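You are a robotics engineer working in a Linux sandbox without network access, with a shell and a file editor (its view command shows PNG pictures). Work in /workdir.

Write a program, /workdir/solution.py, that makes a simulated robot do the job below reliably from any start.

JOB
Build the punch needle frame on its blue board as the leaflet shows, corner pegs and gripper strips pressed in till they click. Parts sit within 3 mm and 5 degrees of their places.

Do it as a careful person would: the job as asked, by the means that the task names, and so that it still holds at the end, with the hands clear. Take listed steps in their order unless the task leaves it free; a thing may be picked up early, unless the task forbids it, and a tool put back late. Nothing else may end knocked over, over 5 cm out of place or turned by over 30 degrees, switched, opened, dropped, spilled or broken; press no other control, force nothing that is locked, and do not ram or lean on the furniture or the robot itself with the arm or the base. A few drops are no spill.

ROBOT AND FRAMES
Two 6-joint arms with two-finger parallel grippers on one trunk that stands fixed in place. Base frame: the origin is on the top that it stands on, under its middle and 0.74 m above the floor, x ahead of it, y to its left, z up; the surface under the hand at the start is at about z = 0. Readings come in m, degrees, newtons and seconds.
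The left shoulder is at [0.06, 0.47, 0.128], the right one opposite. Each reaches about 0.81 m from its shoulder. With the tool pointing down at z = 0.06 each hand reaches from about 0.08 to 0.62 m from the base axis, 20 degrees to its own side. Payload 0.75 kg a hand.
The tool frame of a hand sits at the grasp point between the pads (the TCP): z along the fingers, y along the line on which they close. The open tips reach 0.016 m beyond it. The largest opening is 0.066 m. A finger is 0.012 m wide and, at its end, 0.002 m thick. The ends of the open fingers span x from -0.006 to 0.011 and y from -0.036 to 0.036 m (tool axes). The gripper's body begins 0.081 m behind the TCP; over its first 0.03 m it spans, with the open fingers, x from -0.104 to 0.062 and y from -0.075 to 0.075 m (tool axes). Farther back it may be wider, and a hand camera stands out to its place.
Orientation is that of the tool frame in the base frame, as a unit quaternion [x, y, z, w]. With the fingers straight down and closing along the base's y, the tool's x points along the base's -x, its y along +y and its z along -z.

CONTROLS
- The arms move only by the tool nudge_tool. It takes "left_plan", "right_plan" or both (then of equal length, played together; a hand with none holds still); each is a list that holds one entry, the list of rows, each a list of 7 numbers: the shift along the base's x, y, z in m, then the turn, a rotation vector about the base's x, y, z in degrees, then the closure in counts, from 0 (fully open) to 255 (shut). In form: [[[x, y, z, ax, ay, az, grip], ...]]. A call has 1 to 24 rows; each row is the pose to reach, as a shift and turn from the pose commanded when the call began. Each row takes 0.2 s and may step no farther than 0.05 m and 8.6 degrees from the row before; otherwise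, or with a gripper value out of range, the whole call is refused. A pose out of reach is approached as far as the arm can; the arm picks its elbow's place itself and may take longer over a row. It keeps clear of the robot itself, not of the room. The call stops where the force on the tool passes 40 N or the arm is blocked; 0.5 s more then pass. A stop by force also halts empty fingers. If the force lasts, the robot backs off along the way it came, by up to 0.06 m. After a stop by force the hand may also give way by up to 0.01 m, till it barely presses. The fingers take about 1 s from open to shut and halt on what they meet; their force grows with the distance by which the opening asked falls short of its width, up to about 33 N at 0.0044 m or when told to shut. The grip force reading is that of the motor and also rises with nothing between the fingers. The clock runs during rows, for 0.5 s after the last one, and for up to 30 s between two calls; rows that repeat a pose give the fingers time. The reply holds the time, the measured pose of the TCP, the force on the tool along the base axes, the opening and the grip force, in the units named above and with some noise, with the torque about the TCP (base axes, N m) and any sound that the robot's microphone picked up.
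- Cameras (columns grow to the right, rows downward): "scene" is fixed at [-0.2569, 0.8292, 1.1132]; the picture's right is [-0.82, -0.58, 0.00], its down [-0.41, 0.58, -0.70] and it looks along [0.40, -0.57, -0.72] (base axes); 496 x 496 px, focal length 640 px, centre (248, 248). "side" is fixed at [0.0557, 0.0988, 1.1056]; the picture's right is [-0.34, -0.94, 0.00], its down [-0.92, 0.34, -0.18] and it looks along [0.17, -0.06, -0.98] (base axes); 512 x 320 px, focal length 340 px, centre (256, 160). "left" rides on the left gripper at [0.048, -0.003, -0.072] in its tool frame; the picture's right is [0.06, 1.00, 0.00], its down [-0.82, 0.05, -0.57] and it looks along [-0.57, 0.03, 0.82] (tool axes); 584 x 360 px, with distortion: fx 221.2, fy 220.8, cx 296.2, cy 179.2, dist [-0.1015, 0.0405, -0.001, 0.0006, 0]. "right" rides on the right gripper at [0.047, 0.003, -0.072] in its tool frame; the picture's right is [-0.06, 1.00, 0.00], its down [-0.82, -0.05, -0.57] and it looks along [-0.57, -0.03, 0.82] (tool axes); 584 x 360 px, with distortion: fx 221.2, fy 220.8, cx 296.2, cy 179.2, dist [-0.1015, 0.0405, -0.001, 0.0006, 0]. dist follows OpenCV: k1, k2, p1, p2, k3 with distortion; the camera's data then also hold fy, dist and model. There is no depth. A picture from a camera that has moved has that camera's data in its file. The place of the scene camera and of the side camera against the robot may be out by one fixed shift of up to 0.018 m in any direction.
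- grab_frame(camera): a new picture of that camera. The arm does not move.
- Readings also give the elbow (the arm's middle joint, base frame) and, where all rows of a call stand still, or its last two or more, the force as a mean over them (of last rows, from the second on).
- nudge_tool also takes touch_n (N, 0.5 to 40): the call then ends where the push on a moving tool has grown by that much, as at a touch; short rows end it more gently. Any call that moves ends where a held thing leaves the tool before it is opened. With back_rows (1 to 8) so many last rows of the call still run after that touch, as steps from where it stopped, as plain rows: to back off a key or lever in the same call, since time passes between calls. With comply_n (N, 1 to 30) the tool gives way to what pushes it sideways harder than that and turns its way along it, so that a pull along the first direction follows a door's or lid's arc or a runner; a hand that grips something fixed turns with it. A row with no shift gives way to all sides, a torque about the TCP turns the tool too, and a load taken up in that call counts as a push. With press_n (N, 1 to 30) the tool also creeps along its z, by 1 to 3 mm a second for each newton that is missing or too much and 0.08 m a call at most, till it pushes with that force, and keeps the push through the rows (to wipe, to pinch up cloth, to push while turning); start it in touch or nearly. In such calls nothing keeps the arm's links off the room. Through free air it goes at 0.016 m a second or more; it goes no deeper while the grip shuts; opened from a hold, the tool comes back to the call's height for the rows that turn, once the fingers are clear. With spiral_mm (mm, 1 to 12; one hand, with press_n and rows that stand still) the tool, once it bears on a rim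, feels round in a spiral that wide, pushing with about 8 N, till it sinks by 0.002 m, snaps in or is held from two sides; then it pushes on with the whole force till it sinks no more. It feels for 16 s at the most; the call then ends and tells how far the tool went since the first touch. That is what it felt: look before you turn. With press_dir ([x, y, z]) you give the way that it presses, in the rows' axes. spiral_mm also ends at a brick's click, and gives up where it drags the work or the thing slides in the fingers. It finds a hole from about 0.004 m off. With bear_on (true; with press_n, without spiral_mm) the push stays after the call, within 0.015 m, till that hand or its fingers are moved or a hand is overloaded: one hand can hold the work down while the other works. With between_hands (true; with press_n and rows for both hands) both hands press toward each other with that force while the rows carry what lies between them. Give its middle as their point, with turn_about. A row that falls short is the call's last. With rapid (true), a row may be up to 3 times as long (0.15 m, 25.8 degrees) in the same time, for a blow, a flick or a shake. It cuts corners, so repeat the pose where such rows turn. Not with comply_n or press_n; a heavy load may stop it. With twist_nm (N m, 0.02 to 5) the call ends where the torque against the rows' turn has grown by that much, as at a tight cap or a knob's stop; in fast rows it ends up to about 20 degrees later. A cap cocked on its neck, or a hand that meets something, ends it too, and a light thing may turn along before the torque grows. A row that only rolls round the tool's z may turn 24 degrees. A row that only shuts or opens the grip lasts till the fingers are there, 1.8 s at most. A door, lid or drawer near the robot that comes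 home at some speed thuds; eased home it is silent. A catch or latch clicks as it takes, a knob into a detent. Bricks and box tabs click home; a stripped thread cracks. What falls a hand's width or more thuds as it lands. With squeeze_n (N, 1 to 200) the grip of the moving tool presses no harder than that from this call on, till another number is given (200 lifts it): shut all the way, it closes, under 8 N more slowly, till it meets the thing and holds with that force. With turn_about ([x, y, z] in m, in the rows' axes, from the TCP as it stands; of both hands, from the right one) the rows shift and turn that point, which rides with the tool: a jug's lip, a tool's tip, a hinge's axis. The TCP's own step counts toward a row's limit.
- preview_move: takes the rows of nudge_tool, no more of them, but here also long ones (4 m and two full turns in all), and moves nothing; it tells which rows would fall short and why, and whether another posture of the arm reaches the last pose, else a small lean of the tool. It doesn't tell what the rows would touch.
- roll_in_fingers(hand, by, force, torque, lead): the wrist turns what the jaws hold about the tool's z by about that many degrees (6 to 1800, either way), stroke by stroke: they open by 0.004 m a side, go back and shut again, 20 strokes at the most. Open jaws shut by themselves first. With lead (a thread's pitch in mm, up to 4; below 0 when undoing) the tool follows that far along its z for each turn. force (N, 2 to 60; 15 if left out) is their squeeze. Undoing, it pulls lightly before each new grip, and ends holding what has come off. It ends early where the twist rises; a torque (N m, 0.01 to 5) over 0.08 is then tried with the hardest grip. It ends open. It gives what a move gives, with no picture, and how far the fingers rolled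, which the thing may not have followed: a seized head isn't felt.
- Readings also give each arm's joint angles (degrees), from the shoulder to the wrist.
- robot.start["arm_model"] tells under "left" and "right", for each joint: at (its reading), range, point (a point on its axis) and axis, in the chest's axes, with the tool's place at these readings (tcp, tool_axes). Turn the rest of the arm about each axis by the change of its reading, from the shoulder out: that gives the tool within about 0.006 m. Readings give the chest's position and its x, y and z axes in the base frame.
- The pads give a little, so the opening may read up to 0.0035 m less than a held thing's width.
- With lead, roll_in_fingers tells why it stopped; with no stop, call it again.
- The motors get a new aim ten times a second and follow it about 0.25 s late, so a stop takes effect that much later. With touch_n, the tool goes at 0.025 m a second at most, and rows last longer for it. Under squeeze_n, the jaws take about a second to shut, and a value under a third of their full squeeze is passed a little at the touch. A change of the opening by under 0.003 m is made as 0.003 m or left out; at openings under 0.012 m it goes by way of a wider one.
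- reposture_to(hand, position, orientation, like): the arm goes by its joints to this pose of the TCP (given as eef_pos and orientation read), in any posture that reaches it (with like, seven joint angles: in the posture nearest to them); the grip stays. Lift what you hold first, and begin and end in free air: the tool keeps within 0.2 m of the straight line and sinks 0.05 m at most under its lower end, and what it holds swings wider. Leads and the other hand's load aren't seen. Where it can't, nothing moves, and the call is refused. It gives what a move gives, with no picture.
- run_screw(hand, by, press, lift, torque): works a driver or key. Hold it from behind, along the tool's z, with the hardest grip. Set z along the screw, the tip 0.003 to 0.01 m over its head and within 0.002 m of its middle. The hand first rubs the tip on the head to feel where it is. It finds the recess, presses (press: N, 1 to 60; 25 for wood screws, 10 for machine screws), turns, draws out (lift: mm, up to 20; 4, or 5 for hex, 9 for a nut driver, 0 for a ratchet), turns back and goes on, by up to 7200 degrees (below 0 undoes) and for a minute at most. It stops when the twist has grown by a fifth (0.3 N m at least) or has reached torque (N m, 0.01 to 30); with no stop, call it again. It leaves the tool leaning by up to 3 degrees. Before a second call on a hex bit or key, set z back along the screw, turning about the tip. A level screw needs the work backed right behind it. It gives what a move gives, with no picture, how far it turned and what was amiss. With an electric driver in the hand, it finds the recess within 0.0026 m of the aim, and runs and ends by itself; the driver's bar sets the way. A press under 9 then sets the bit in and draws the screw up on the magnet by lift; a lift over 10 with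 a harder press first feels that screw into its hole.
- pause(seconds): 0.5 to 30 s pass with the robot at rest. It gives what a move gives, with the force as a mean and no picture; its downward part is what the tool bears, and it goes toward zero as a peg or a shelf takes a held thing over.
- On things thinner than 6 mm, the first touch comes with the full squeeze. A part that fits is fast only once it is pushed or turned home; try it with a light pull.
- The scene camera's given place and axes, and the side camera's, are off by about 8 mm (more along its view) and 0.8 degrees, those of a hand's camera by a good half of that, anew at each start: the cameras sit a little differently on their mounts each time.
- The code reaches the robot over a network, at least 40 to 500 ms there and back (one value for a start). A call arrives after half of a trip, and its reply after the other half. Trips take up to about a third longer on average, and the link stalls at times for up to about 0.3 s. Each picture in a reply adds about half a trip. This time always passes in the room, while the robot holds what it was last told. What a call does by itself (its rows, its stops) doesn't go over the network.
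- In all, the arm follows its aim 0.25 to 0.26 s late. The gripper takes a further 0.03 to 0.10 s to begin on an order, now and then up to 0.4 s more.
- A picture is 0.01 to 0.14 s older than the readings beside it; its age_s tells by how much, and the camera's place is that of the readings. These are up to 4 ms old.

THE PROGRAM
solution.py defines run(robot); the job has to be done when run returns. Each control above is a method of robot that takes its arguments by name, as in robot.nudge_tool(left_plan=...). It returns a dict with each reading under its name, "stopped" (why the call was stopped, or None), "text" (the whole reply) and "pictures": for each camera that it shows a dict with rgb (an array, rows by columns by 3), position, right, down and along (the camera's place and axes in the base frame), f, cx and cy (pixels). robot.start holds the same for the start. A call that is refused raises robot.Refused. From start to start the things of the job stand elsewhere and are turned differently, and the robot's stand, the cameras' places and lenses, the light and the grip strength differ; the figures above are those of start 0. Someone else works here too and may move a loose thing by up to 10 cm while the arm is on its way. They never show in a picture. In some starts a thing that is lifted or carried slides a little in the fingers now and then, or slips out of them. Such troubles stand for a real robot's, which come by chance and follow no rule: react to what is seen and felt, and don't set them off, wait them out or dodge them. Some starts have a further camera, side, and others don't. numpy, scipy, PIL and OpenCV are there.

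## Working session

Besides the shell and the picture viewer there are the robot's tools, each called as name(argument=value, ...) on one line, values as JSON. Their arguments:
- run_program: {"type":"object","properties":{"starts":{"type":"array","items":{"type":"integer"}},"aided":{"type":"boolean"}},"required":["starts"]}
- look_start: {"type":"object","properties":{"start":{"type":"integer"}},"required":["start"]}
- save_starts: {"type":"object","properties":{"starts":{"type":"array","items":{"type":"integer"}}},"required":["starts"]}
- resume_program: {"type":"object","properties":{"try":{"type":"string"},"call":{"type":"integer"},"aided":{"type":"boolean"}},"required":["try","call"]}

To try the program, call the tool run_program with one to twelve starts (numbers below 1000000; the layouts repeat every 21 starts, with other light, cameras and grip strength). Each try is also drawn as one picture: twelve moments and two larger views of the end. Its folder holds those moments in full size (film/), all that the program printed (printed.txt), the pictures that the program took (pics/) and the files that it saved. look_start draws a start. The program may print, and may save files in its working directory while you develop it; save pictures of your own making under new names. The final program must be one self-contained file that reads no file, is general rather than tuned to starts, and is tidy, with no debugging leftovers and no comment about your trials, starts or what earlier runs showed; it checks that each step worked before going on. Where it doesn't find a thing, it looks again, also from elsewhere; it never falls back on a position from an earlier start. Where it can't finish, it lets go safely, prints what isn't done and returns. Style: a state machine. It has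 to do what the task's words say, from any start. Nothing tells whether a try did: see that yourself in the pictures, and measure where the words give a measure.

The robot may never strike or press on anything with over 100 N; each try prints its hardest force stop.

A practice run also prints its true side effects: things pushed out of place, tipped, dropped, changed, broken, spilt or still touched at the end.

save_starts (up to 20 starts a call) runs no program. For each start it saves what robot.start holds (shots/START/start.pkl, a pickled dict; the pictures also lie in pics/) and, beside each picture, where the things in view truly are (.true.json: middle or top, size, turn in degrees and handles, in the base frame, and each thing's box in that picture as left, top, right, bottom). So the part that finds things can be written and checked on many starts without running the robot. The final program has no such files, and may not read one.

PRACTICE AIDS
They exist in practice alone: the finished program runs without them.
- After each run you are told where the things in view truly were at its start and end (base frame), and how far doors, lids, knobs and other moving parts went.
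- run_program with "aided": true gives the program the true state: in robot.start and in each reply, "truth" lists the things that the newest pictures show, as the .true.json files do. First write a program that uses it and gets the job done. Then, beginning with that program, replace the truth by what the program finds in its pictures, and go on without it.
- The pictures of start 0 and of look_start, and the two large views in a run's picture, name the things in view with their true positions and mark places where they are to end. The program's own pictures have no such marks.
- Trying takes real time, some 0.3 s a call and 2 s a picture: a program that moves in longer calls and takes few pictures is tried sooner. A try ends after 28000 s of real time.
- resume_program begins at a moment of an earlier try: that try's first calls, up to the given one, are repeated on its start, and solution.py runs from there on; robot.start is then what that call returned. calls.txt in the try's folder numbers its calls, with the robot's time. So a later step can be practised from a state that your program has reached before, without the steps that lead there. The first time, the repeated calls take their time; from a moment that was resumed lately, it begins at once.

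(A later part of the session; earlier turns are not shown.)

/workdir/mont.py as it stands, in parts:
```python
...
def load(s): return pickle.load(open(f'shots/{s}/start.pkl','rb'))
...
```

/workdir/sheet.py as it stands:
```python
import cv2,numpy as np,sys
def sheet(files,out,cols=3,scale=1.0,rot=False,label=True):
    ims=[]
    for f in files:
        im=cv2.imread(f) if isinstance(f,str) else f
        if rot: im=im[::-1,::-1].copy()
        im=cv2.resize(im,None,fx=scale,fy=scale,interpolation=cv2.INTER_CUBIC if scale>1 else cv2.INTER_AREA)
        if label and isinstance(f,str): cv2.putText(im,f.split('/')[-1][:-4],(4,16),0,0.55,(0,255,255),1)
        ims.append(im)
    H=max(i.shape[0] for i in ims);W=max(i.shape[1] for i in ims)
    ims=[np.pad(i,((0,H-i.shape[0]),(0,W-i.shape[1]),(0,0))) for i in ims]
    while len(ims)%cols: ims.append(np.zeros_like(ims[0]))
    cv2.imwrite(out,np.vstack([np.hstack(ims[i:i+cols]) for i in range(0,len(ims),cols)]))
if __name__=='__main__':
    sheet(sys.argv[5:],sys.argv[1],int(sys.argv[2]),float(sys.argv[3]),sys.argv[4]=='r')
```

View /workdir/v/a.png

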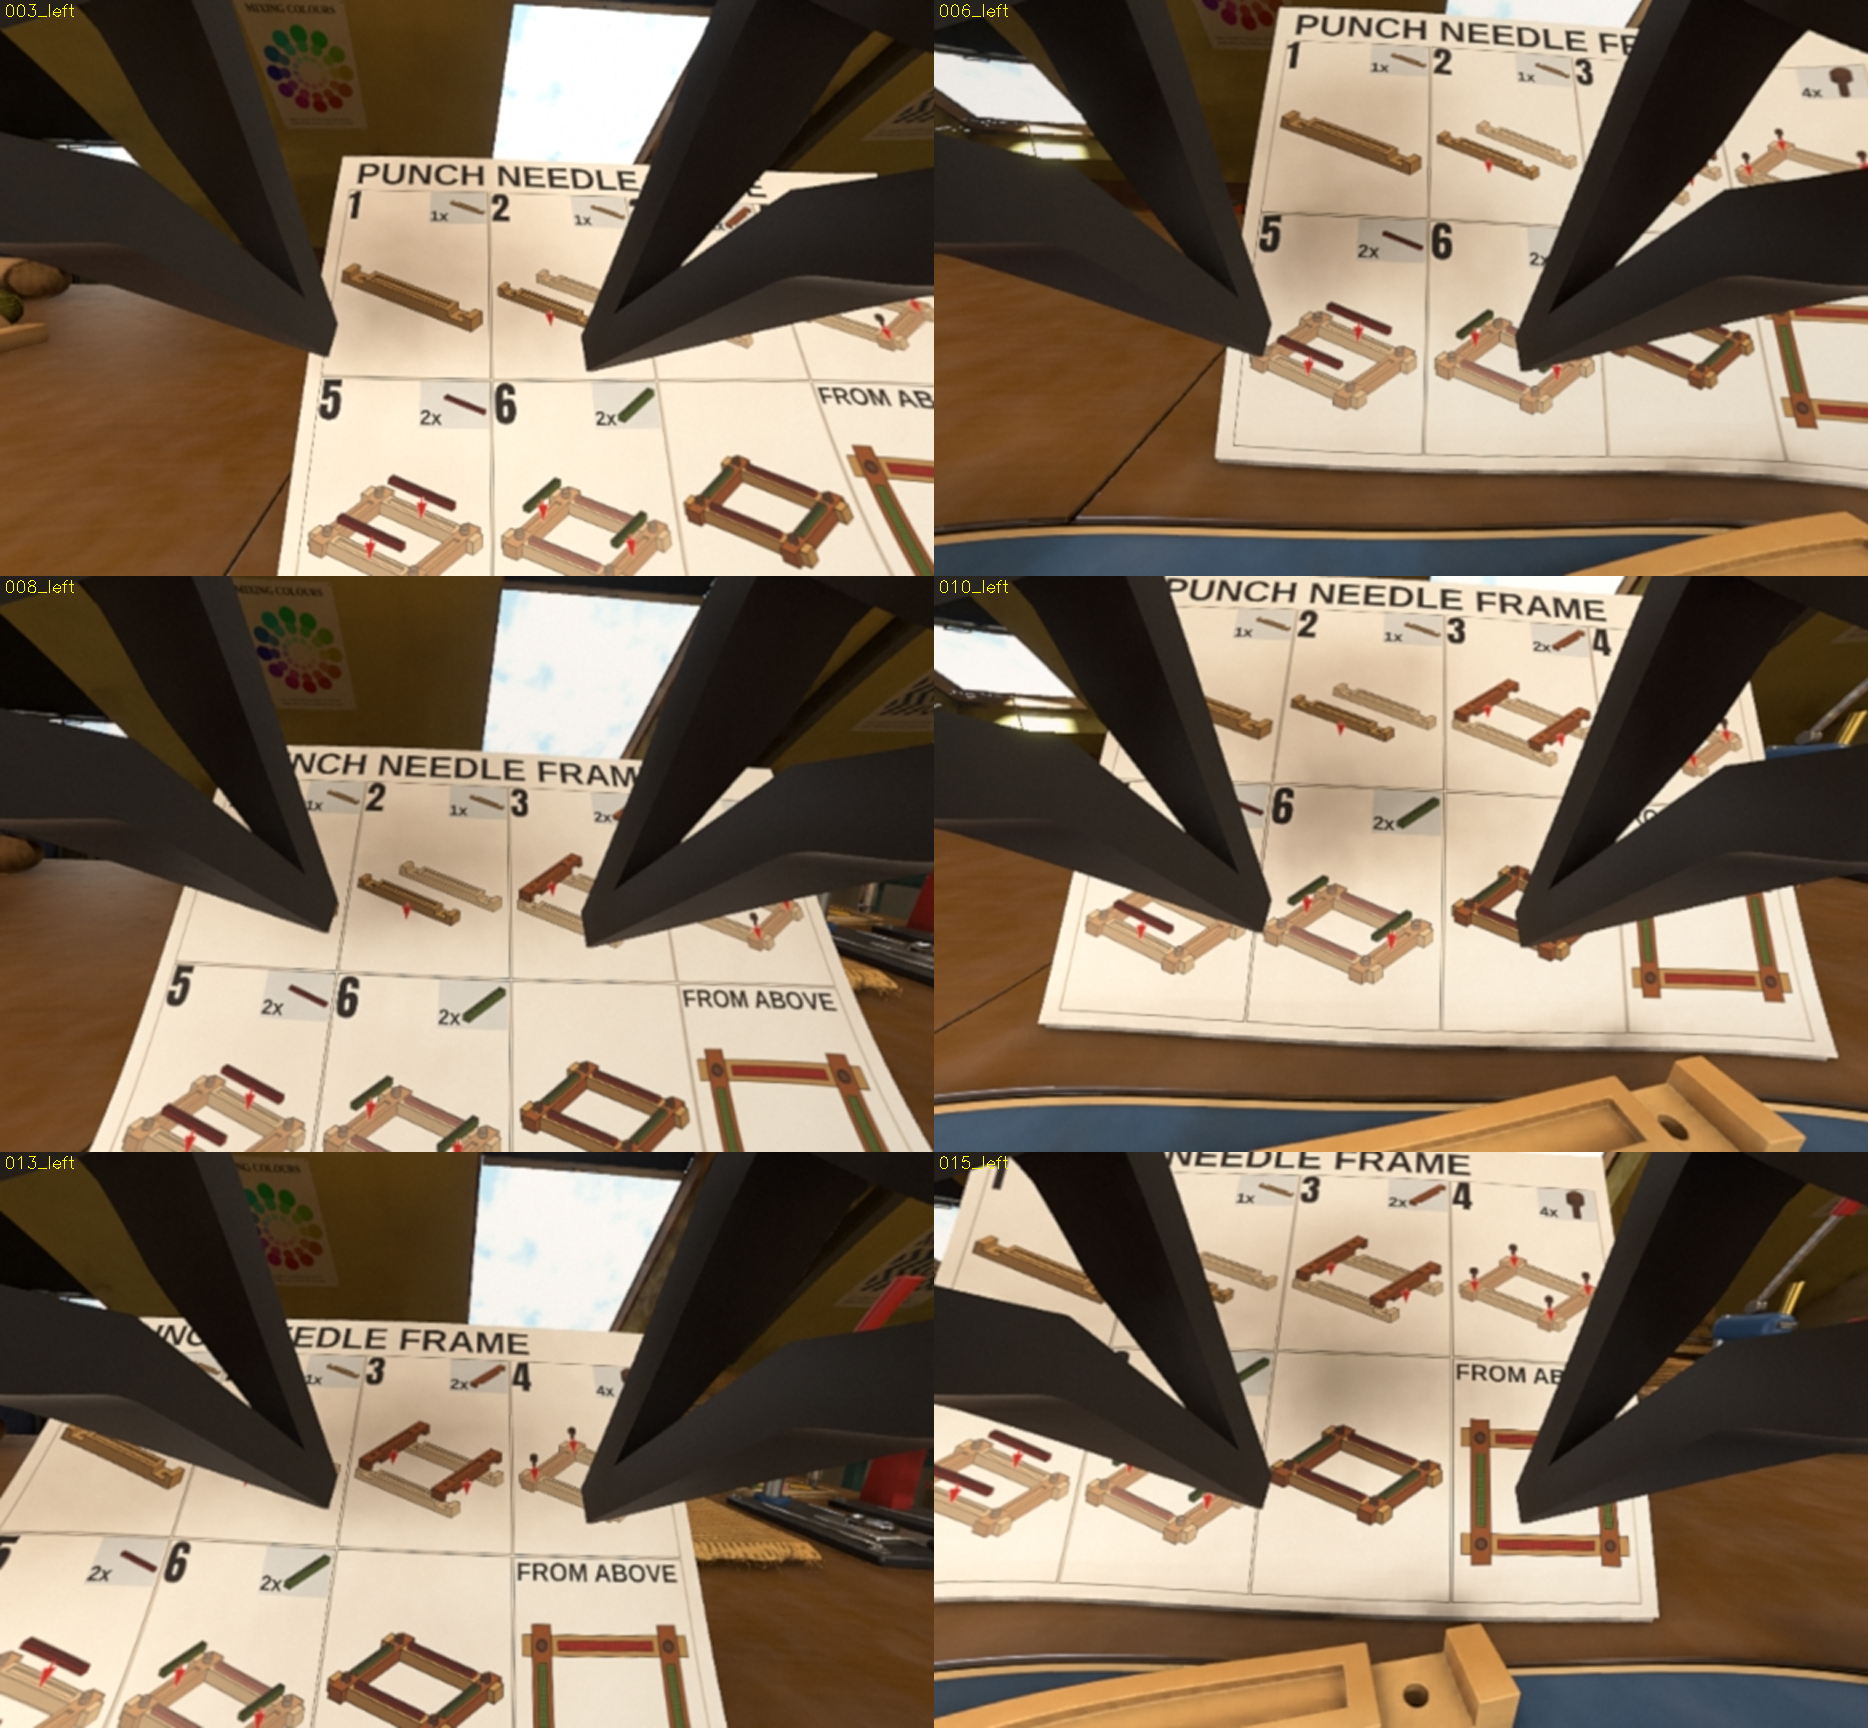

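```bash
cd /workdir/runs/004_start0; python3 /workdir/sheet.py /workdir/v/a.png 2 1.6 r pics/020_left.png pics/024_left.png pics/026_left.png pics/028_left.png pics/032_right.png pics/034_right.png; python3 -c "
import pickle
L=pickle.load(open('log.pkl','rb'))
print(L[0].keys()); print(L[0]['truth']); print(L[9]['truth'])"
```

```text
dict_keys(['stopped', 'text', 'taken', 'truth', 'pictures'])
[{'name': 'long frame bar', 'centre': [0.199, 0.273, 0.02], 'size': [0.26, 0.03, 0.024], 'yaw': 66.0, 'tilt': 0, 'foot_top_z': [0.008, 0.032]}, {'name': 'short frame bar', 'centre': [0.307, 0.335, 0.02], 'size': [0.22, 0.03, 0.024], 'yaw': -90.0, 'tilt': 0, 'foot_top_z': [0.008, 0.032]}, {'name': 'short frame bar', 'centre': [0.424, 0.396, 0.02], 'size': [0.22, 0.03, 0.024], 'yaw': -98.0, 'tilt': 0, 'foot_top_z': [0.008, 0.032]}, {'name': 'long gripper strip', 'centre': [0.226, -0.211, 0.015], 'size': [0.15, 0.014, 0.014], 'yaw': 81.0, 'tilt': 0, 'foot_top_z': [0.008, 0.022]}, {'name': 'long gripper strip', 'centre': [0.275, -0.19, 0.015], 'size': [0.15, 0.014, 0.014], 'yaw': -90.0, 'tilt': 0, 'foot_top_z': [0.008, 0.022]}, {'name': 'short gripper strip', 'centre': [0.333, -0.19, 0.015], 'size': [0.11, 0.014, 0.014], 'yaw': -90.0, 'tilt': 0, 'foot_top_z': [0.008, 0.022]}, {'name': 'short gripper strip', 'centre': [0.442, -0.288, 0.015], 'size': [0.11, 0.014, 0.014], 'yaw': 76.0, 'tilt': 0, 'foot_top_z': [0.008, 0.022]}, {'name': 'corner peg', 'centre': [0.156, -0.187, 0.009], 'size': [0.018, 0.018, 0.035], 'yaw': 137.0, 'tilt': 90, 'foot_top_z': [-0.001, 0.02]}, {'name': 'corner peg', 'centre': [0.275, -0.33, 0.028], 'size': [0.018, 0.018, 0.035], 'yaw': -90.0, 'tilt': 0, 'foot_top_z': [0.01, 0.045]}, {'name': 'corner peg', 'centre': [0.302, -0.293, 0.017], 'size': [0.018, 0.018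, 0.035], 'yaw': 84.0, 'tilt': 90, 'foot_top_z': [0.008, 0.026]}, {'name': 'corner peg', 'centre': [0.347, -0.294, 0.017], 'size': [0.018, 0.018, 0.035], 'yaw': 165.0, 'tilt': 90, 'foot_top_z': [0.008, 0.026]}, {'name': 'long frame bar', 'centre': [0.422, 0.059, 0.02], 'size': [0.26, 0.03, 0.024], 'yaw': -78.0, 'tilt': 0, 'foot_top_z': [0.008, 0.032]}, {'name': 'frame leaflet', 'centre': [0.592, 0.037, 0.133], 'size': [0.42, 0.193, 0.265], 'yaw': -92.0, 'tilt': 0, 'foot_top_z': [0.0, 0.265]}, {'name': 'cream napkin', 'centre': [0.327, -0.492, 0.022], 'corners': [[0.392, -0.402, 0.001], [0.25, -0.418, 0.003], [0.294, -0.611, 0.013], [0.402, -0.563, 0.006]], 'top_z': 0.069, 'own_corners': [[0.408, -0.422, 0.001], [0.369, -0.543, 0.001], [0.342, -0.607, 0.001], [0.297, -0.437, 0.045]], 'lies_open': 0.24}, {'name': 'frame kit board', 'centre': [0.317, 0.055, 0.016], 'size': [0.86, 0.29, 0.031], 'yaw': -90.0, 'tilt': 0, 'foot_top_z': [0.0, 0.031]}]
[{'name': 'long frame bar', 'centre': [0.199, 0.273, 0.02], 'size': [0.26, 0.03, 0.024], 'yaw': 66.0, 'tilt': 0, 'foot_top_z': [0.008, 0.032]}, {'name': 'short frame bar', 'centre': [0.319, 0.326, 0.02], 'size': [0.22, 0.03, 0.024], 'yaw': -92.0, 'tilt': 0, 'foot_top_z': [0.008, 0.032]}, {'name': 'short frame bar', 'centre': [0.424, 0.396, 0.02], 'size': [0.22, 0.03, 0.024], 'yaw': -98.0, 'tilt': 0, 'foot_top_z': [0.008, 0.032]}, {'name': 'long gripper strip', 'centre': [0.226, -0.211, 0.015], 'size': [0.15, 0.014, 0.014], 'yaw': 81.0, 'tilt': 0, 'foot_top_z': [0.008, 0.022]}, {'name': 'long gripper strip', 'centre': [0.275, -0.19, 0.015], 'size': [0.15, 0.014, 0.014], 'yaw': -90.0, 'tilt': 0, 'foot_top_z': [0.008, 0.022]}, {'name': 'short gripper strip', 'centre': [0.333, -0.19, 0.015], 'size': [0.11, 0.014, 0.014], 'yaw': -90.0,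 'tilt': 0, 'foot_top_z': [0.008, 0.022]}, {'name': 'short gripper strip', 'centre': [0.442, -0.288, 0.015], 'size': [0.11, 0.014, 0.014], 'yaw': 76.0, 'tilt': 0, 'foot_top_z': [0.008, 0.022]}, {'name': 'corner peg', 'centre': [0.156, -0.187, 0.009], 'size': [0.018, 0.018, 0.035], 'yaw': 137.0, 'tilt': 90, 'foot_top_z': [-0.001, 0.02]}, {'name': 'corner peg', 'centre': [0.275, -0.33, 0.028], 'size': [0.018, 0.018, 0.035], 'yaw': -90.0, 'tilt': 0, 'foot_top_z': [0.01, 0.045]}, {'name': 'corner peg', 'centre': [0.301, -0.293, 0.017], 'size': [0.018, 0.018, 0.035], 'yaw': 173.0, 'tilt': 90, 'foot_top_z': [0.007, 0.027]}, {'name': 'corner peg', 'centre': [0.347, -0.293, 0.017], 'size': [0.018, 0.018, 0.035], 'yaw': 76.0, 'tilt': 90, 'foot_top_z': [0.007, 0.027]}, {'name': 'long frame bar', 'centre': [0.42, 0.063, 0.02], 'size': [0.26, 0.03, 0.024], 'yaw': -79.0, 'tilt': 0, 'foot_top_z': [0.008, 0.032]}, {'name': 'cream napkin', 'centre': [0.327, -0.492, 0.022], 'corners': [[0.392, -0.402, 0.001], [0.25, -0.418, 0.003], [0.294, -0.611, 0.013], [0.402, -0.563, 0.006]], 'top_z': 0.069, 'own_corners': [[0.408, -0.422, 0.001], [0.369, -0.543, 0.001], [0.342, -0.607, 0.001], [0.297, -0.437, 0.045]], 'lies_open': 0.24}, {'name': 'frame kit board', 'centre': [0.317, 0.055, 0.016], 'size': [0.86, 0.29, 0.031], 'yaw': -90.0, 'tilt': 0, 'foot_top_z': [0.0, 0.031]}, {'name': 'yellow t-shirt', 'centre': [0.286, 0.63, 0.032], 'corners': [[0.33, 0.729, 0.002], [0.186, 0.559, 0.004], [0.235, 0.529, 0.004], [0.403, 0.677, 0.008]], 'top_z': 0.111, 'own_corners': [[0.29, 0.551, 0.001], [0.282, 0.623, 0.001], [0.384, 0.679, 0.001], [0.209, 0.575, 0.001]], 'lies_open': 0.2, 'neck': [0.308, 0.714, 0.005]}, {'name': 'frame leaflet', 'centre': [0.592, 0.037, 0.133], 'size': [0.42, 0.193, 0.265], 'yaw':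 -92.0, 'tilt': 0, 'foot_top_z': [0.0, 0.265]}]
```

View /workdir/v/a.png

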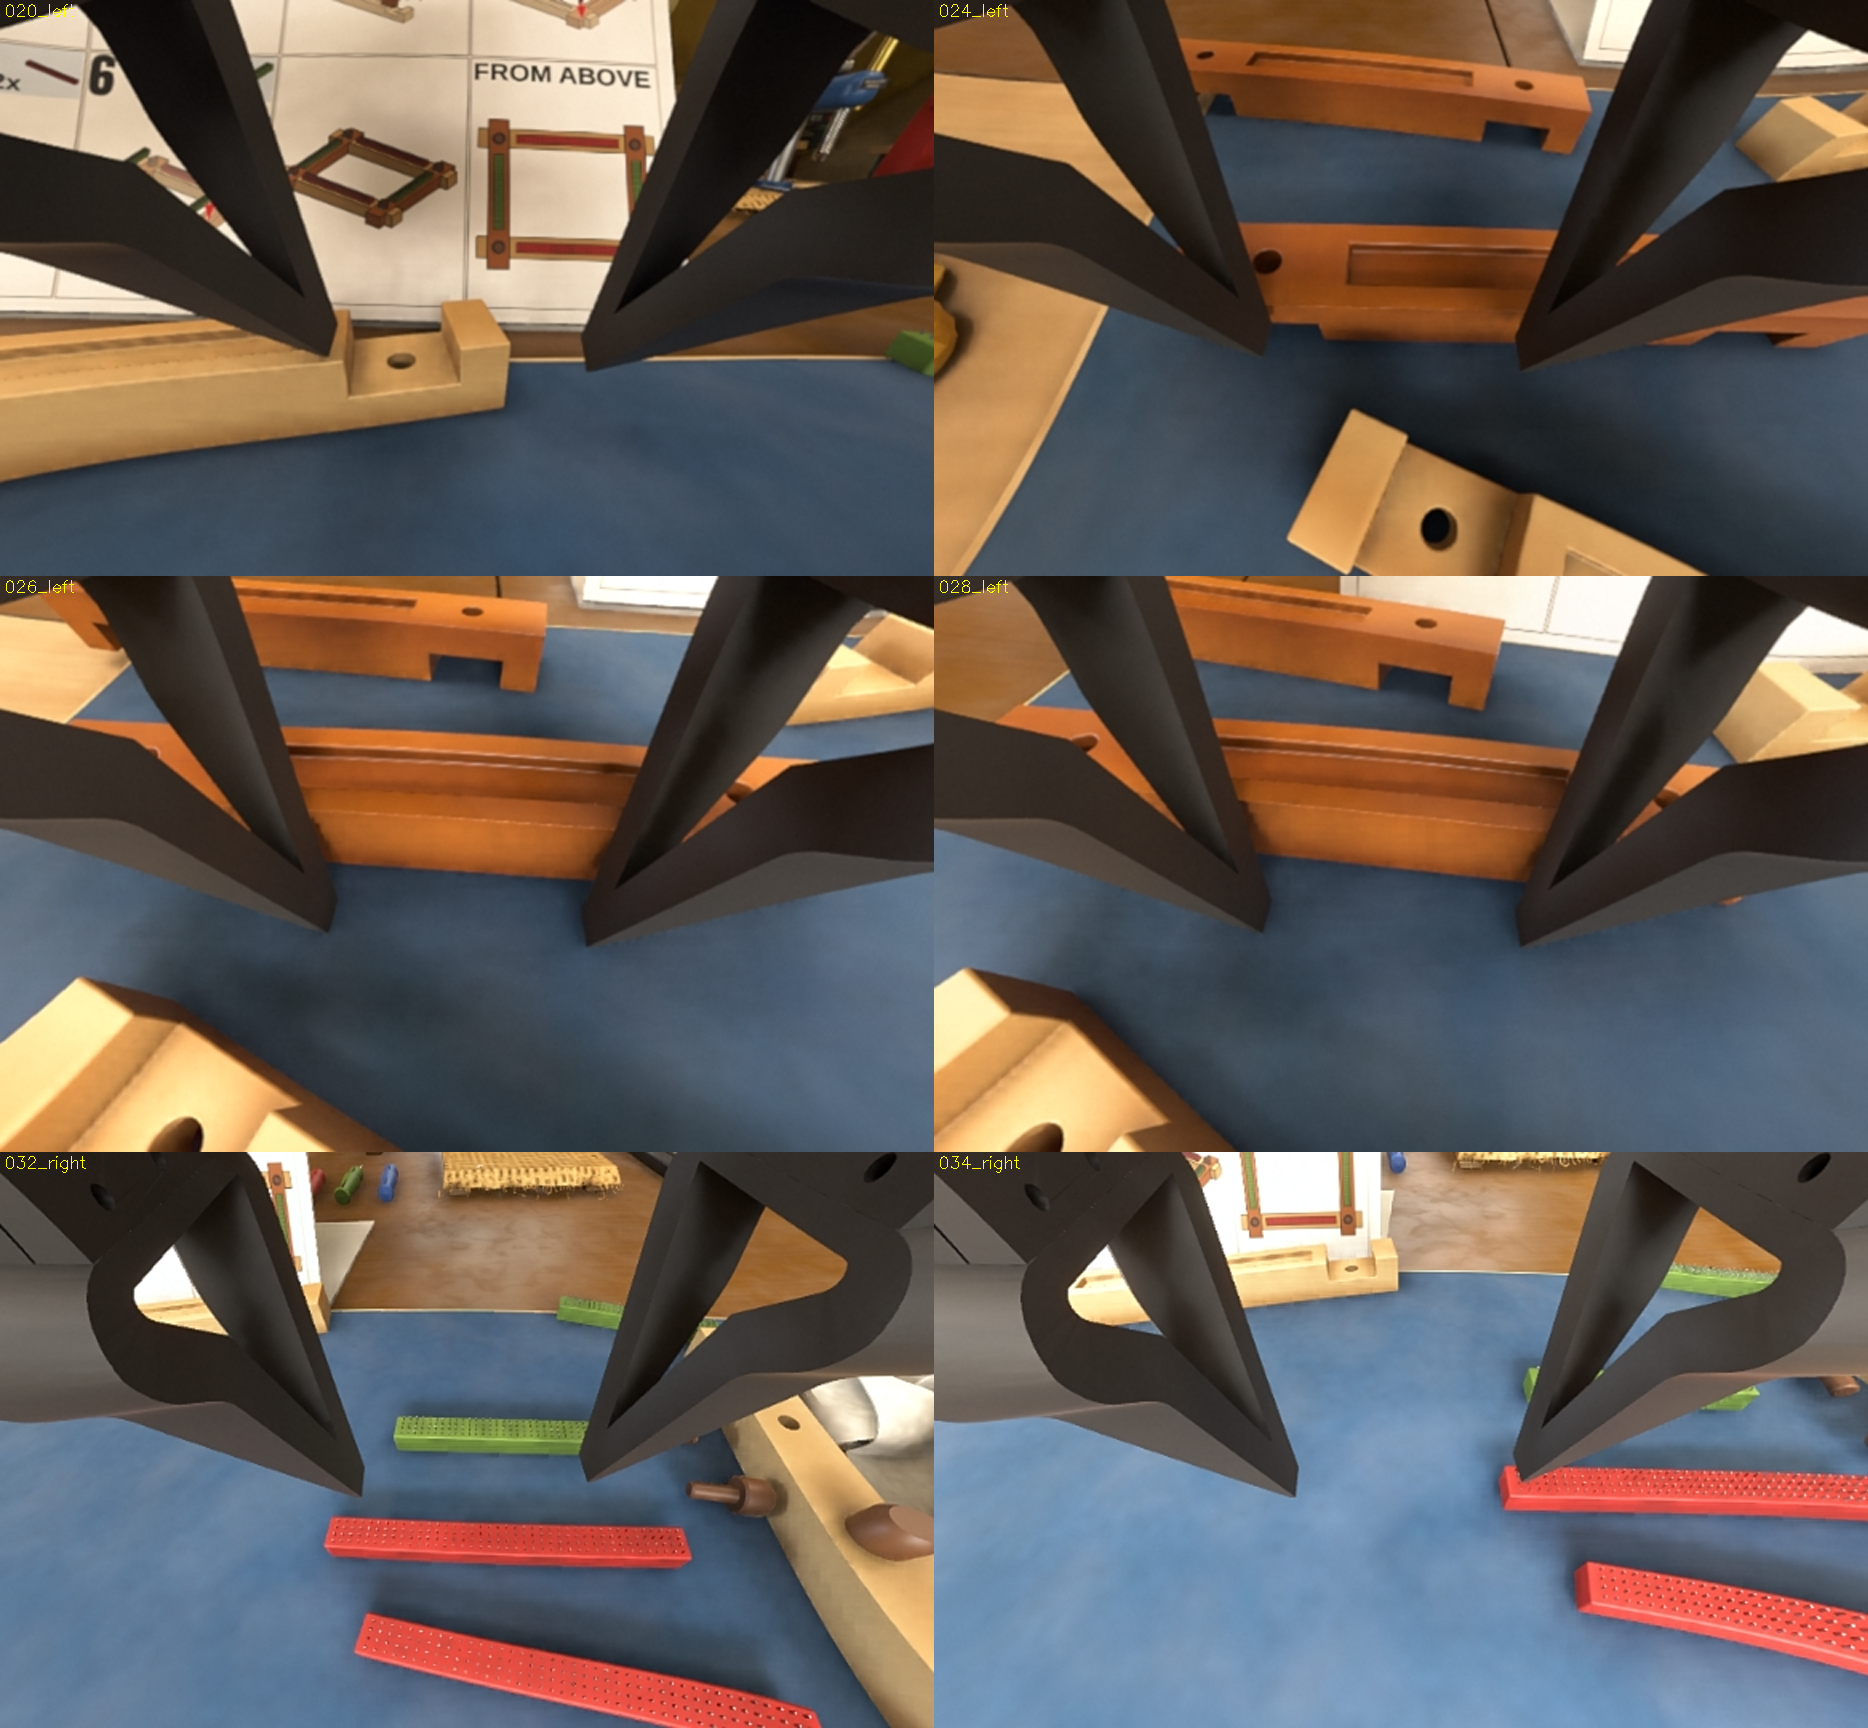

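```bash
cd /workdir; mkdir -p exp; cat > exp/base.py <<'E'
import numpy as np, pickle, os, sys, time
from scipy.spatial.transform import Rotation as Rot
DOWN=Rot.from_quat([0,1,0,0])
def ori(yaw=0,pitch=0,roll=0): return Rot.from_euler('z',yaw,degrees=True)*Rot.from_euler('y',-pitch,degrees=True)*Rot.from_euler('x',roll,degrees=True)*DOWN
class Dev:
    def __init__(s,robot):
        s.r=robot; s.last=robot.start; s.log=[('start',{},robot.start)]; s.grip={'left':0,'right':0}; s.t0=time.time()
    def pose(s,h): return np.array(s.last[h+'_eef_pos']),Rot.from_quat(s.last[h+'_orientation'])
    def call(s,name,**kw):
        t=time.time()
        r=getattr(s.r,name)(**kw); r['wall']=time.time()-t
        s.log.append((name,kw,r))
        if 'left_eef_pos' in r: s.last=r
        return r
    def rows(s,h,rows,**kw):
        rows=[[float(x) for x in r] for r in rows]
        r=s.call('nudge_tool',**{h+'_plan':[rows]},**kw)
        if r['stopped'] or 'reach' in r['text']: print('NOTE',r['stopped'],[l for l in r['text'].split('\n') if 'reach' in l])
        return r
    def rel(s,h,d,rv=(0,0,0),g=None,hold=1,step=0.035,**kw):
        if g is not None: s.grip[h]=g
        g=s.grip[h]; d=np.array(d,float); rv=np.array(rv,float)
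        n=int(max(1,np.ceil(np.linalg.norm(d)/step),np.ceil(np.linalg.norm(rv)/8.4)))
        if n+hold>24:
            R=Rot.from_rotvec(rv/2,degrees=True); s.rel(h,d/2,rv/2,hold=0,step=step,**kw); return s.rel(h,d/2,rv/2,hold=hold,step=step,**kw)
        return s.rows(h,[[*(d*k/n),*(rv*k/n),g] for k in range(1,n+1)]+[[*d,*rv,g]]*hold,**kw)
    def go(s,h,p,R,**kw):
        p0,R0=s.pose(h)
        return s.rel(h,np.array(p)-p0,(R*R0.inv()).as_rotvec(degrees=True),**kw)
    def shot(s,c): return s.call('grab_frame',camera=c)
    def save(s):
        pickle.dump(s.log,open('log.pkl','wb')); print('wall',time.time()-s.t0)
E
cat > exp/e2.py <<'E'
def run(robot):
    D=Dev(robot)
    try:
        L=[((0.30,0.20,0.25),0,-30),((0.25,0.30,0.25),0,-30),((0.25,0.05,0.22),0,-30),((0.35,0.10,0.15),0,0),((0.35,0.30,0.15),0,0),((0.33,0.35,0.08),0,-20),((0.28,0.26,0.07),0,-35),
           ((0.31,0.33,0.07),-90,0),((0.31,0.27,0.06),-90,-30),((0.22,0.30,0.07),-110,-20),((0.30,0.10,0.12),-90,0),((0.40,0.10,0.07),-80,-20),((0.25,0.25,0.14),-170,0),((0.22,0.27,0.07),-200,-15),((0.30,0.2,0.2),-90,-20),((0.30,0.25,0.14),30,0),((0.36,0.33,0.10),70,-10),((0.30,0.2,0.2),0,0)]
        D.go('right',[0.3,-0.35,0.22],ori())
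        for p,yaw,pit in L:
            D.go('left',p,ori(yaw,pit),hold=2); D.shot('left')
        for g in (60,120,180,255,0):
            D.rel('left',[0,0,0],g=g,hold=0); D.rel('left',[0,0,0],hold=1); D.shot('left')
        D.go('left',[0.3,0.35,0.22],ori())
        L=[((0.30,-0.20,0.25),0,-30),((0.22,-0.30,0.25),0,-30),((0.25,-0.05,0.22),0,-30),((0.35,-0.10,0.15),0,0),((0.33,-0.28,0.13),0,0),((0.32,-0.28,0.07),0,-30),((0.30,-0.2,0.06),0,-10),
           ((0.33,-0.27,0.065),-80,0),((0.30,-0.2,0.1),0,0),((0.31,-0.22,0.07),90,0),((0.31,-0.15,0.12),90,-20),((0.35,-0.0,0.12),90,0),((0.2,-0.2,0.12),170,0),((0.17,-0.19,0.05),170,-10),((0.25,-0.2,0.15),90,0),((0.30,-0.2,0.2),0,0)]
        for p,yaw,pit in L:
            D.go('right',p,ori(yaw,pit),hold=2); D.shot('right')
        for g in (60,120,180,255,0):
            D.rel('right',[0,0,0],g=g,hold=0); D.rel('right',[0,0,0],hold=1); D.shot('right')
        D.go('right',[0.3,-0.35,0.22],ori())
        D.go('left',[0.3,0.1,0.1],ori(-90))
        for ax in range(3):
            for sg in [1]*8+[-1]*12+[1]*4:
                d=np.zeros(3); d[ax]=0.001*sg
                r=D.rel('left',d,hold=1); print(ax,sg,r['left_eef_pos'],r['left_orientation'],r['left_joint angles'],r['left_mean force'] if 'left_mean force' in r else None)
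        for k in range(3):
            r=D.call('pause',seconds=2); print(r['left_eef_pos'],r['left_orientation'])
        for c in ('scene','side'): D.shot(c)
    finally: D.save()
E
cat exp/base.py exp/e2.py > solution.py
```

```text
(no output)
```

run_program(starts=[0,21])

```text
start 0: the program ran to its end; ended at 202 s after 179 calls; force stops 0; side effects: none; picture: runs/005_start0/film.png
truly, at the start (base frame, m): long frame bar middle [0.199, 0.273, 0.02], turned 66.0 degrees; short frame bar middle [0.307, 0.335, 0.02], turned -90.0 degrees; short frame bar middle [0.424, 0.396, 0.02], turned -98.0 degrees; long gripper strip middle [0.226, -0.211, 0.015], turned 81.0 degrees; long gripper strip middle [0.275, -0.19, 0.015], turned -90.0 degrees; short gripper strip middle [0.333, -0.19, 0.015], turned -90.0 degrees; short gripper strip middle [0.442, -0.288, 0.015], turned 76.0 degrees; corner peg middle [0.156, -0.187, 0.009], turned 137.0 degrees; corner peg middle [0.275, -0.33, 0.028], turned -90.0 degrees; corner peg middle [0.302, -0.293, 0.017], turned 84.0 degrees; corner peg middle [0.347, -0.294, 0.017], turned 165.0 degrees; long frame bar middle [0.422, 0.059, 0.02], turned -78.0 degrees; frame kit board middle [0.317, 0.055, 0.016], turned -90.0 degrees; cream napkin middle [0.327, -0.492, 0.022], its own corners [[0.408, -0.422, 0.001], [0.369, -0.543, 0.001], [0.342, -0.607, 0.001], [0.297, -0.437, 0.045]], 24% lying open; frame leaflet middle [0.592, 0.037, 0.133], turned -92.0 degrees
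truly, at the end (base frame, m): long frame bar middle [0.199, 0.273, 0.02], turned 66.0 degrees; short frame bar middle [0.307, 0.335, 0.02], turned -90.0 degrees; short frame bar middle [0.424, 0.396, 0.02], turned -98.0 degrees; long gripper strip middle [0.226, -0.211, 0.015], turned 81.0 degrees; long gripper strip middle [0.275, -0.19, 0.015], turned -90.0 degrees; short gripper strip middle [0.333, -0.19, 0.015], turned -90.0 degrees; short gripper strip middle [0.442, -0.288, 0.015], turned 76.0 degrees; corner peg middle [0.156, -0.187, 0.009], turned 137.0 degrees; corner peg middle [0.275, -0.33, 0.028], turned -90.0 degrees; corner peg middle [0.302, -0.293, 0.017], turned 84.0 degrees; corner peg middle [0.347, -0.294, 0.017], turned 165.0 degrees; long frame bar middle [0.422, 0.059, 0.02], turned -78.0 degrees; frame kit board middle [0.317, 0.055, 0.016], turned -90.0 degrees; cream napkin middle [0.327, -0.492, 0.022], its own corners [[0.408, -0.422, 0.001], [0.369, -0.543, 0.001], [0.342, -0.607, 0.001], [0.297, -0.437, 0.045]], 24% lying open; frame leaflet middle [0.592, 0.037, 0.133], turned -92.0 degrees
, -0.008] [56.8, 19.6, 0.0, 88.5, 0.9, 72.7, -33.5] None
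2 1 [0.2979, 0.1008, 0.0978] [0.706, 0.708, -0.006, -0.009] [56.8, 19.6, 0.0, 88.5, 0.9, 72.8, -33.5] None
2 1 [0.2974, 0.1017, 0.0978] [0.706, 0.708, -0.006, -0.011] [56.8, 19.6, 0.0, 88.4, 0.9, 73.0, -33.5] None
2 1 [0.297, 0.1022, 0.098] [0.706, 0.708, -0.006, -0.013] [56.8, 19.6, 0.0, 88.4, 0.9, 73.3, -33.5] None
2 1 [0.2974, 0.1022, 0.0994] [0.706, 0.708, -0.006, -0.013] [56.8, 19.6, 0.0, 88.2, 0.9, 73.6, -33.5] None
2 1 [0.2975, 0.102, 0.0997] [0.706, 0.708, -0.006, -0.013] [56.8, 19.6, 0.0, 88.1, 0.9, 73.6, -33.5] None
2 -1 [0.2976, 0.1019, 0.0999] [0.706, 0.708, -0.006, -0.012] [56.7, 19.6, 0.0, 88.1, 0.9, 73.6, -33.5] None
2 -1 [0.2977, 0.1018, 0.0999] [0.706, 0.708, -0.006, -0.012] [56.7, 19.6, 0.0, 88.1, 0.9, 73.6, -33.5] None
2 -1 [0.2977, 0.1018, 0.0999] [0.706, 0.708, -0.006, -0.012] [56.7, 19.6, 0.0, 88.1, 0.9, 73.6, -33.5] None
2 -1 [0.298, 0.1015, 0.0999] [0.706, 0.708, -0.006, -0.011] [56.7, 19.6, 0.0, 88.1, 0.9, 73.5, -33.5] None
2 -1 [0.2981, 0.1012, 0.0998] [0.706, 0.708, -0.006, -0.01] [56.7, 19.6, 0.0, 88.1, 0.9, 73.3, -33.5] None
2 -1 [0.2984, 0.1007, 0.0995] [0.706, 0.708, -0.007, -0.008] [56.7, 19.6, 0.0, 88.2, 0.9, 73.1, -33.5] None
2 -1 [0.2988, 0.1003, 0.0995] [0.706, 0.708, -0.007, -0.007] [56.7, 19.6, 0.0, 88.2, 0.9, 72.9, -33.5] None
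2 -1 [0.2984, 0.1008, 0.0988] [0.706, 0.708, -0.007, -0.007] [56.7, 19.6, 0.0, 88.3, 0.9, 72.8, -33.5] None
2 -1 [0.2984, 0.1007, 0.098] [0.706, 0.708, -0.007, -0.007] [56.7, 19.6, 0.0, 88.5, 0.9, 72.6, -33.5] None
2 -1 [0.2987, 0.1003, 0.0978] [0.706, 0.708, -0.007, -0.006] [56.7, 19.6, 0.0, 88.5, 0.9, 72.4, -33.5] None
2 -1 [0.2984, 0.1007, 0.0964] [0.706, 0.708, -0.007, -0.006] [56.7, 19.6, 0.0, 88.8, 0.9, 72.2, -33.5] None
2 -1 [0.2986, 0.1004, 0.0961] [0.706, 0.708, -0.007, -0.005] [56.7, 19.6, 0.0, 88.8, 0.9, 72.0, -33.5] None
2 1 [0.2984, 0.1007, 0.0957] [0.706, 0.708, -0.007, -0.006] [56.7, 19.6, 0.0, 88.9, 0.9, 72.0, -33.5] None
2 1 [0.2984, 0.1008, 0.0956] [0.706, 0.708, -0.007, -0.006] [56.7, 19.6, 0.0, 88.9, 0.9, 72.0, -33.5] None
2 1 [0.2982, 0.101, 0.0957] [0.706, 0.708, -0.007, -0.007] [56.7, 19.6, 0.0, 88.9, 0.9, 72.1, -33.5] None
2 1 [0.2981, 0.1012, 0.0957] [0.706, 0.708, -0.006, -0.007] [56.7, 19.6, 0.0, 88.8, 0.9, 72.2, -33.5] None
[0.2982, 0.1011, 0.0959] [0.706, 0.708, -0.006, -0.007]
[0.2982, 0.1011, 0.0961] [0.706, 0.708, -0.006, -0.007]
[0.2983, 0.101, 0.0962] [0.706, 0.708, -0.006, -0.007]
wall 52.600314140319824

start 21: the program ran to its end; ended at 261 s after 179 calls; force stops 0; side effects: none; picture: runs/005_start21/film.png
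truly, at the start (base frame, m): long frame bar middle [0.199, 0.273, 0.02], turned 66.0 degrees; short frame bar middle [0.307, 0.335, 0.02], turned -90.0 degrees; short frame bar middle [0.424, 0.396, 0.02], turned -98.0 degrees; long gripper strip middle [0.226, -0.211, 0.015], turned 81.0 degrees; long gripper strip middle [0.275, -0.19, 0.015], turned -90.0 degrees; short gripper strip middle [0.333, -0.19, 0.015], turned -90.0 degrees; short gripper strip middle [0.442, -0.288, 0.015], turned 76.0 degrees; corner peg middle [0.156, -0.187, 0.009], turned 137.0 degrees; corner peg middle [0.275, -0.33, 0.028], turned -90.0 degrees; corner peg middle [0.302, -0.293, 0.017], turned 84.0 degrees; corner peg middle [0.347, -0.294, 0.017], turned 165.0 degrees; long frame bar middle [0.422, 0.059, 0.02], turned -78.0 degrees; frame kit board middle [0.317, 0.055, 0.016], turned -90.0 degrees; frame leaflet middle [0.592, 0.037, 0.133], turned -92.0 degrees; cream napkin middle [0.327, -0.492, 0.022], its own corners [[0.408, -0.422, 0.001], [0.369, -0.543, 0.001], [0.342, -0.607, 0.001], [0.297, -0.437, 0.045]], 24% lying open
truly, at the end (base frame, m): long frame bar middle [0.199, 0.273, 0.02], turned 66.0 degrees; short frame bar middle [0.307, 0.335, 0.02], turned -90.0 degrees; short frame bar middle [0.424, 0.396, 0.02], turned -98.0 degrees; long gripper strip middle [0.226, -0.211, 0.015], turned 81.0 degrees; long gripper strip middle [0.275, -0.19, 0.015], turned -90.0 degrees; short gripper strip middle [0.333, -0.19, 0.015], turned -90.0 degrees; short gripper strip middle [0.442, -0.288, 0.015], turned 76.0 degrees; corner peg middle [0.156, -0.187, 0.009], turned 137.0 degrees; corner peg middle [0.275, -0.33, 0.028], turned -90.0 degrees; corner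 peg middle [0.302, -0.293, 0.017], turned 84.0 degrees; corner peg middle [0.347, -0.294, 0.017], turned 165.0 degrees; long frame bar middle [0.422, 0.059, 0.02], turned -78.0 degrees; frame kit board middle [0.317, 0.055, 0.016], turned -90.0 degrees; cream napkin middle [0.327, -0.492, 0.022], its own corners [[0.408, -0.422, 0.001], [0.369, -0.543, 0.001], [0.342, -0.607, 0.001], [0.297, -0.437, 0.045]], 24% lying open; frame leaflet middle [0.592, 0.037, 0.133], turned -92.0 degrees
 -0.007, -0.007] [56.6, 19.4, 0.0, 88.9, 1.0, 72.3, -34.0] None
2 1 [0.2985, 0.1025, 0.0974] [0.709, 0.705, -0.007, -0.008] [56.6, 19.4, 0.0, 88.8, 1.0, 72.5, -34.0] None
2 1 [0.2983, 0.1028, 0.0977] [0.709, 0.705, -0.007, -0.009] [56.6, 19.4, 0.0, 88.8, 1.0, 72.7, -34.0] None
2 1 [0.2985, 0.1027, 0.098] [0.709, 0.705, -0.007, -0.009] [56.6, 19.4, 0.0, 88.7, 1.0, 72.8, -34.0] None
2 1 [0.2979, 0.103, 0.0987] [0.709, 0.705, -0.007, -0.011] [56.6, 19.4, 0.0, 88.7, 1.0, 73.0, -34.0] None
2 1 [0.2981, 0.1028, 0.099] [0.709, 0.705, -0.006, -0.01] [56.6, 19.4, 0.0, 88.6, 1.0, 73.0, -34.0] None
2 -1 [0.2982, 0.1028, 0.0991] [0.709, 0.705, -0.006, -0.01] [56.6, 19.4, 0.0, 88.6, 1.0, 73.1, -34.0] None
2 -1 [0.2982, 0.1027, 0.0993] [0.709, 0.705, -0.006, -0.01] [56.6, 19.4, 0.0, 88.6, 1.0, 73.1, -34.0] None
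2 -1 [0.2982, 0.1027, 0.0994] [0.709, 0.705, -0.006, -0.01] [56.6, 19.4, 0.0, 88.6, 1.0, 73.1, -34.0] None
2 -1 [0.2984, 0.1024, 0.0994] [0.709, 0.705, -0.007, -0.009] [56.6, 19.3, 0.0, 88.6, 1.0, 73.0, -34.0] None
2 -1 [0.2986, 0.102, 0.0993] [0.709, 0.705, -0.007, -0.008] [56.6, 19.3, 0.0, 88.6, 1.0, 72.8, -34.0] None
2 -1 [0.2989, 0.1017, 0.0989] [0.709, 0.705, -0.007, -0.006] [56.6, 19.3, 0.0, 88.7, 1.0, 72.6, -34.0] None
2 -1 [0.2988, 0.102, 0.0985] [0.709, 0.705, -0.007, -0.006] [56.6, 19.3, 0.0, 88.7, 1.0, 72.5, -34.0] None
2 -1 [0.299, 0.1017, 0.0983] [0.709, 0.705, -0.007, -0.005] [56.6, 19.3, 0.0, 88.8, 1.0, 72.3, -34.0] None
2 -1 [0.2987, 0.1019, 0.097] [0.709, 0.705, -0.007, -0.005] [56.6, 19.4, 0.0, 89.0, 1.0, 72.1, -34.0] None
2 -1 [0.2987, 0.102, 0.0968] [0.709, 0.705, -0.007, -0.005] [56.6, 19.4, 0.0, 89.1, 1.0, 72.1, -34.0] None
2 -1 [0.2989, 0.1017, 0.0965] [0.709, 0.705, -0.008, -0.004] [56.6, 19.4, 0.0, 89.1, 1.0, 71.9, -34.0] None
2 -1 [0.2986, 0.1023, 0.095] [0.709, 0.705, -0.008, -0.004] [56.6, 19.4, 0.0, 89.4, 1.0, 71.6, -34.0] None
2 1 [0.2985, 0.1024, 0.0947] [0.709, 0.705, -0.007, -0.005] [56.6, 19.4, 0.0, 89.4, 1.0, 71.6, -34.0] None
2 1 [0.2985, 0.1024, 0.0946] [0.709, 0.705, -0.007, -0.005] [56.6, 19.4, 0.0, 89.4, 1.0, 71.6, -34.0] None
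2 1 [0.2985, 0.1024, 0.0946] [0.709, 0.705, -0.007, -0.005] [56.6, 19.4, 0.0, 89.4, 1.0, 71.6, -34.0] None
2 1 [0.2983, 0.1027, 0.0947] [0.709, 0.705, -0.007, -0.005] [56.6, 19.4, 0.0, 89.4, 1.0, 71.7, -34.0] None
[0.2983, 0.1026, 0.0949] [0.709, 0.705, -0.007, -0.005]
[0.2984, 0.1025, 0.095] [0.709, 0.705, -0.007, -0.005]
[0.2984, 0.1025, 0.0951] [0.709, 0.705, -0.007, -0.005]
wall 62.45550727844238
```

```bash
ls /workdir/runs
```

```text
002_start1
004_start0
005_start0
005_start21
```

```bash
cd /workdir/runs/005_start0; python3 - <<'E'
import pickle,numpy as np,sys
sys.path.insert(0,'/workdir')
from sheet import sheet
L=pickle.load(open('log.pkl','rb'))
ims=[(i,k,p) for i,(n,kw,r) in enumerate(L) if n=='grab_frame' for k,p in r['pictures'].items()]
print([(i,k) for i,k,p in ims])
print('wall pic',np.mean([r['wall'] for n,kw,r in L if n=='grab_frame']),'move',np.mean([r['wall'] for n,kw,r in L if n=='nudge_tool']))
sheet([ims[j][2]['rgb'][:,:,::-1] for j in [5,6,7,8,9,11]],'/workdir/v/a.png',2,1.7,False)
print(open('printed.txt').read()[:100])
for n,kw,r in L[-80:-29]:
    print(np.array(kw['left_plan'][0][0][:3])*1000,r['left_eef_pos'],r['left_joint angles'],r['left_ft_force'],r['t'])
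E
```

```text
[(3, 'left'), (5, 'left'), (7, 'left'), (9, 'left'), (11, 'left'), (13, 'left'), (15, 'left'), (17, 'left'), (19, 'left'), (21, 'left'), (23, 'left'), (25, 'left'), (27, 'left'), (29, 'left'), (31, 'left'), (33, 'left'), (35, 'left'), (37, 'left'), (40, 'left'), (43, 'left'), (46, 'left'), (49, 'left'), (52, 'left'), (55, 'right'), (57, 'right'), (59, 'right'), (61, 'right'), (63, 'right'), (65, 'right'), (67, 'right'), (69, 'right'), (71, 'right'), (73, 'right'), (75, 'right'), (77, 'right'), (79, 'right'), (81, 'right'), (83, 'right'), (85, 'right'), (88, 'right'), (91, 'right'), (94, 'right'), (97, 'right'), (100, 'right'), (178, 'scene'), (179, 'side')]
wall pic 0.32506551949874213 move 0.27815030171320987
0 1 [0.2995, 0.1035, 0.1001] [0.705, 0.709, -0.007, -0.007] [56.4, 19.1, 0.0, 88.8, 1.0, 72.8, -33.7Traceback (most recent call last):
  File "<stdin>", line 11, in <module>
KeyError: 'left_plan'
```

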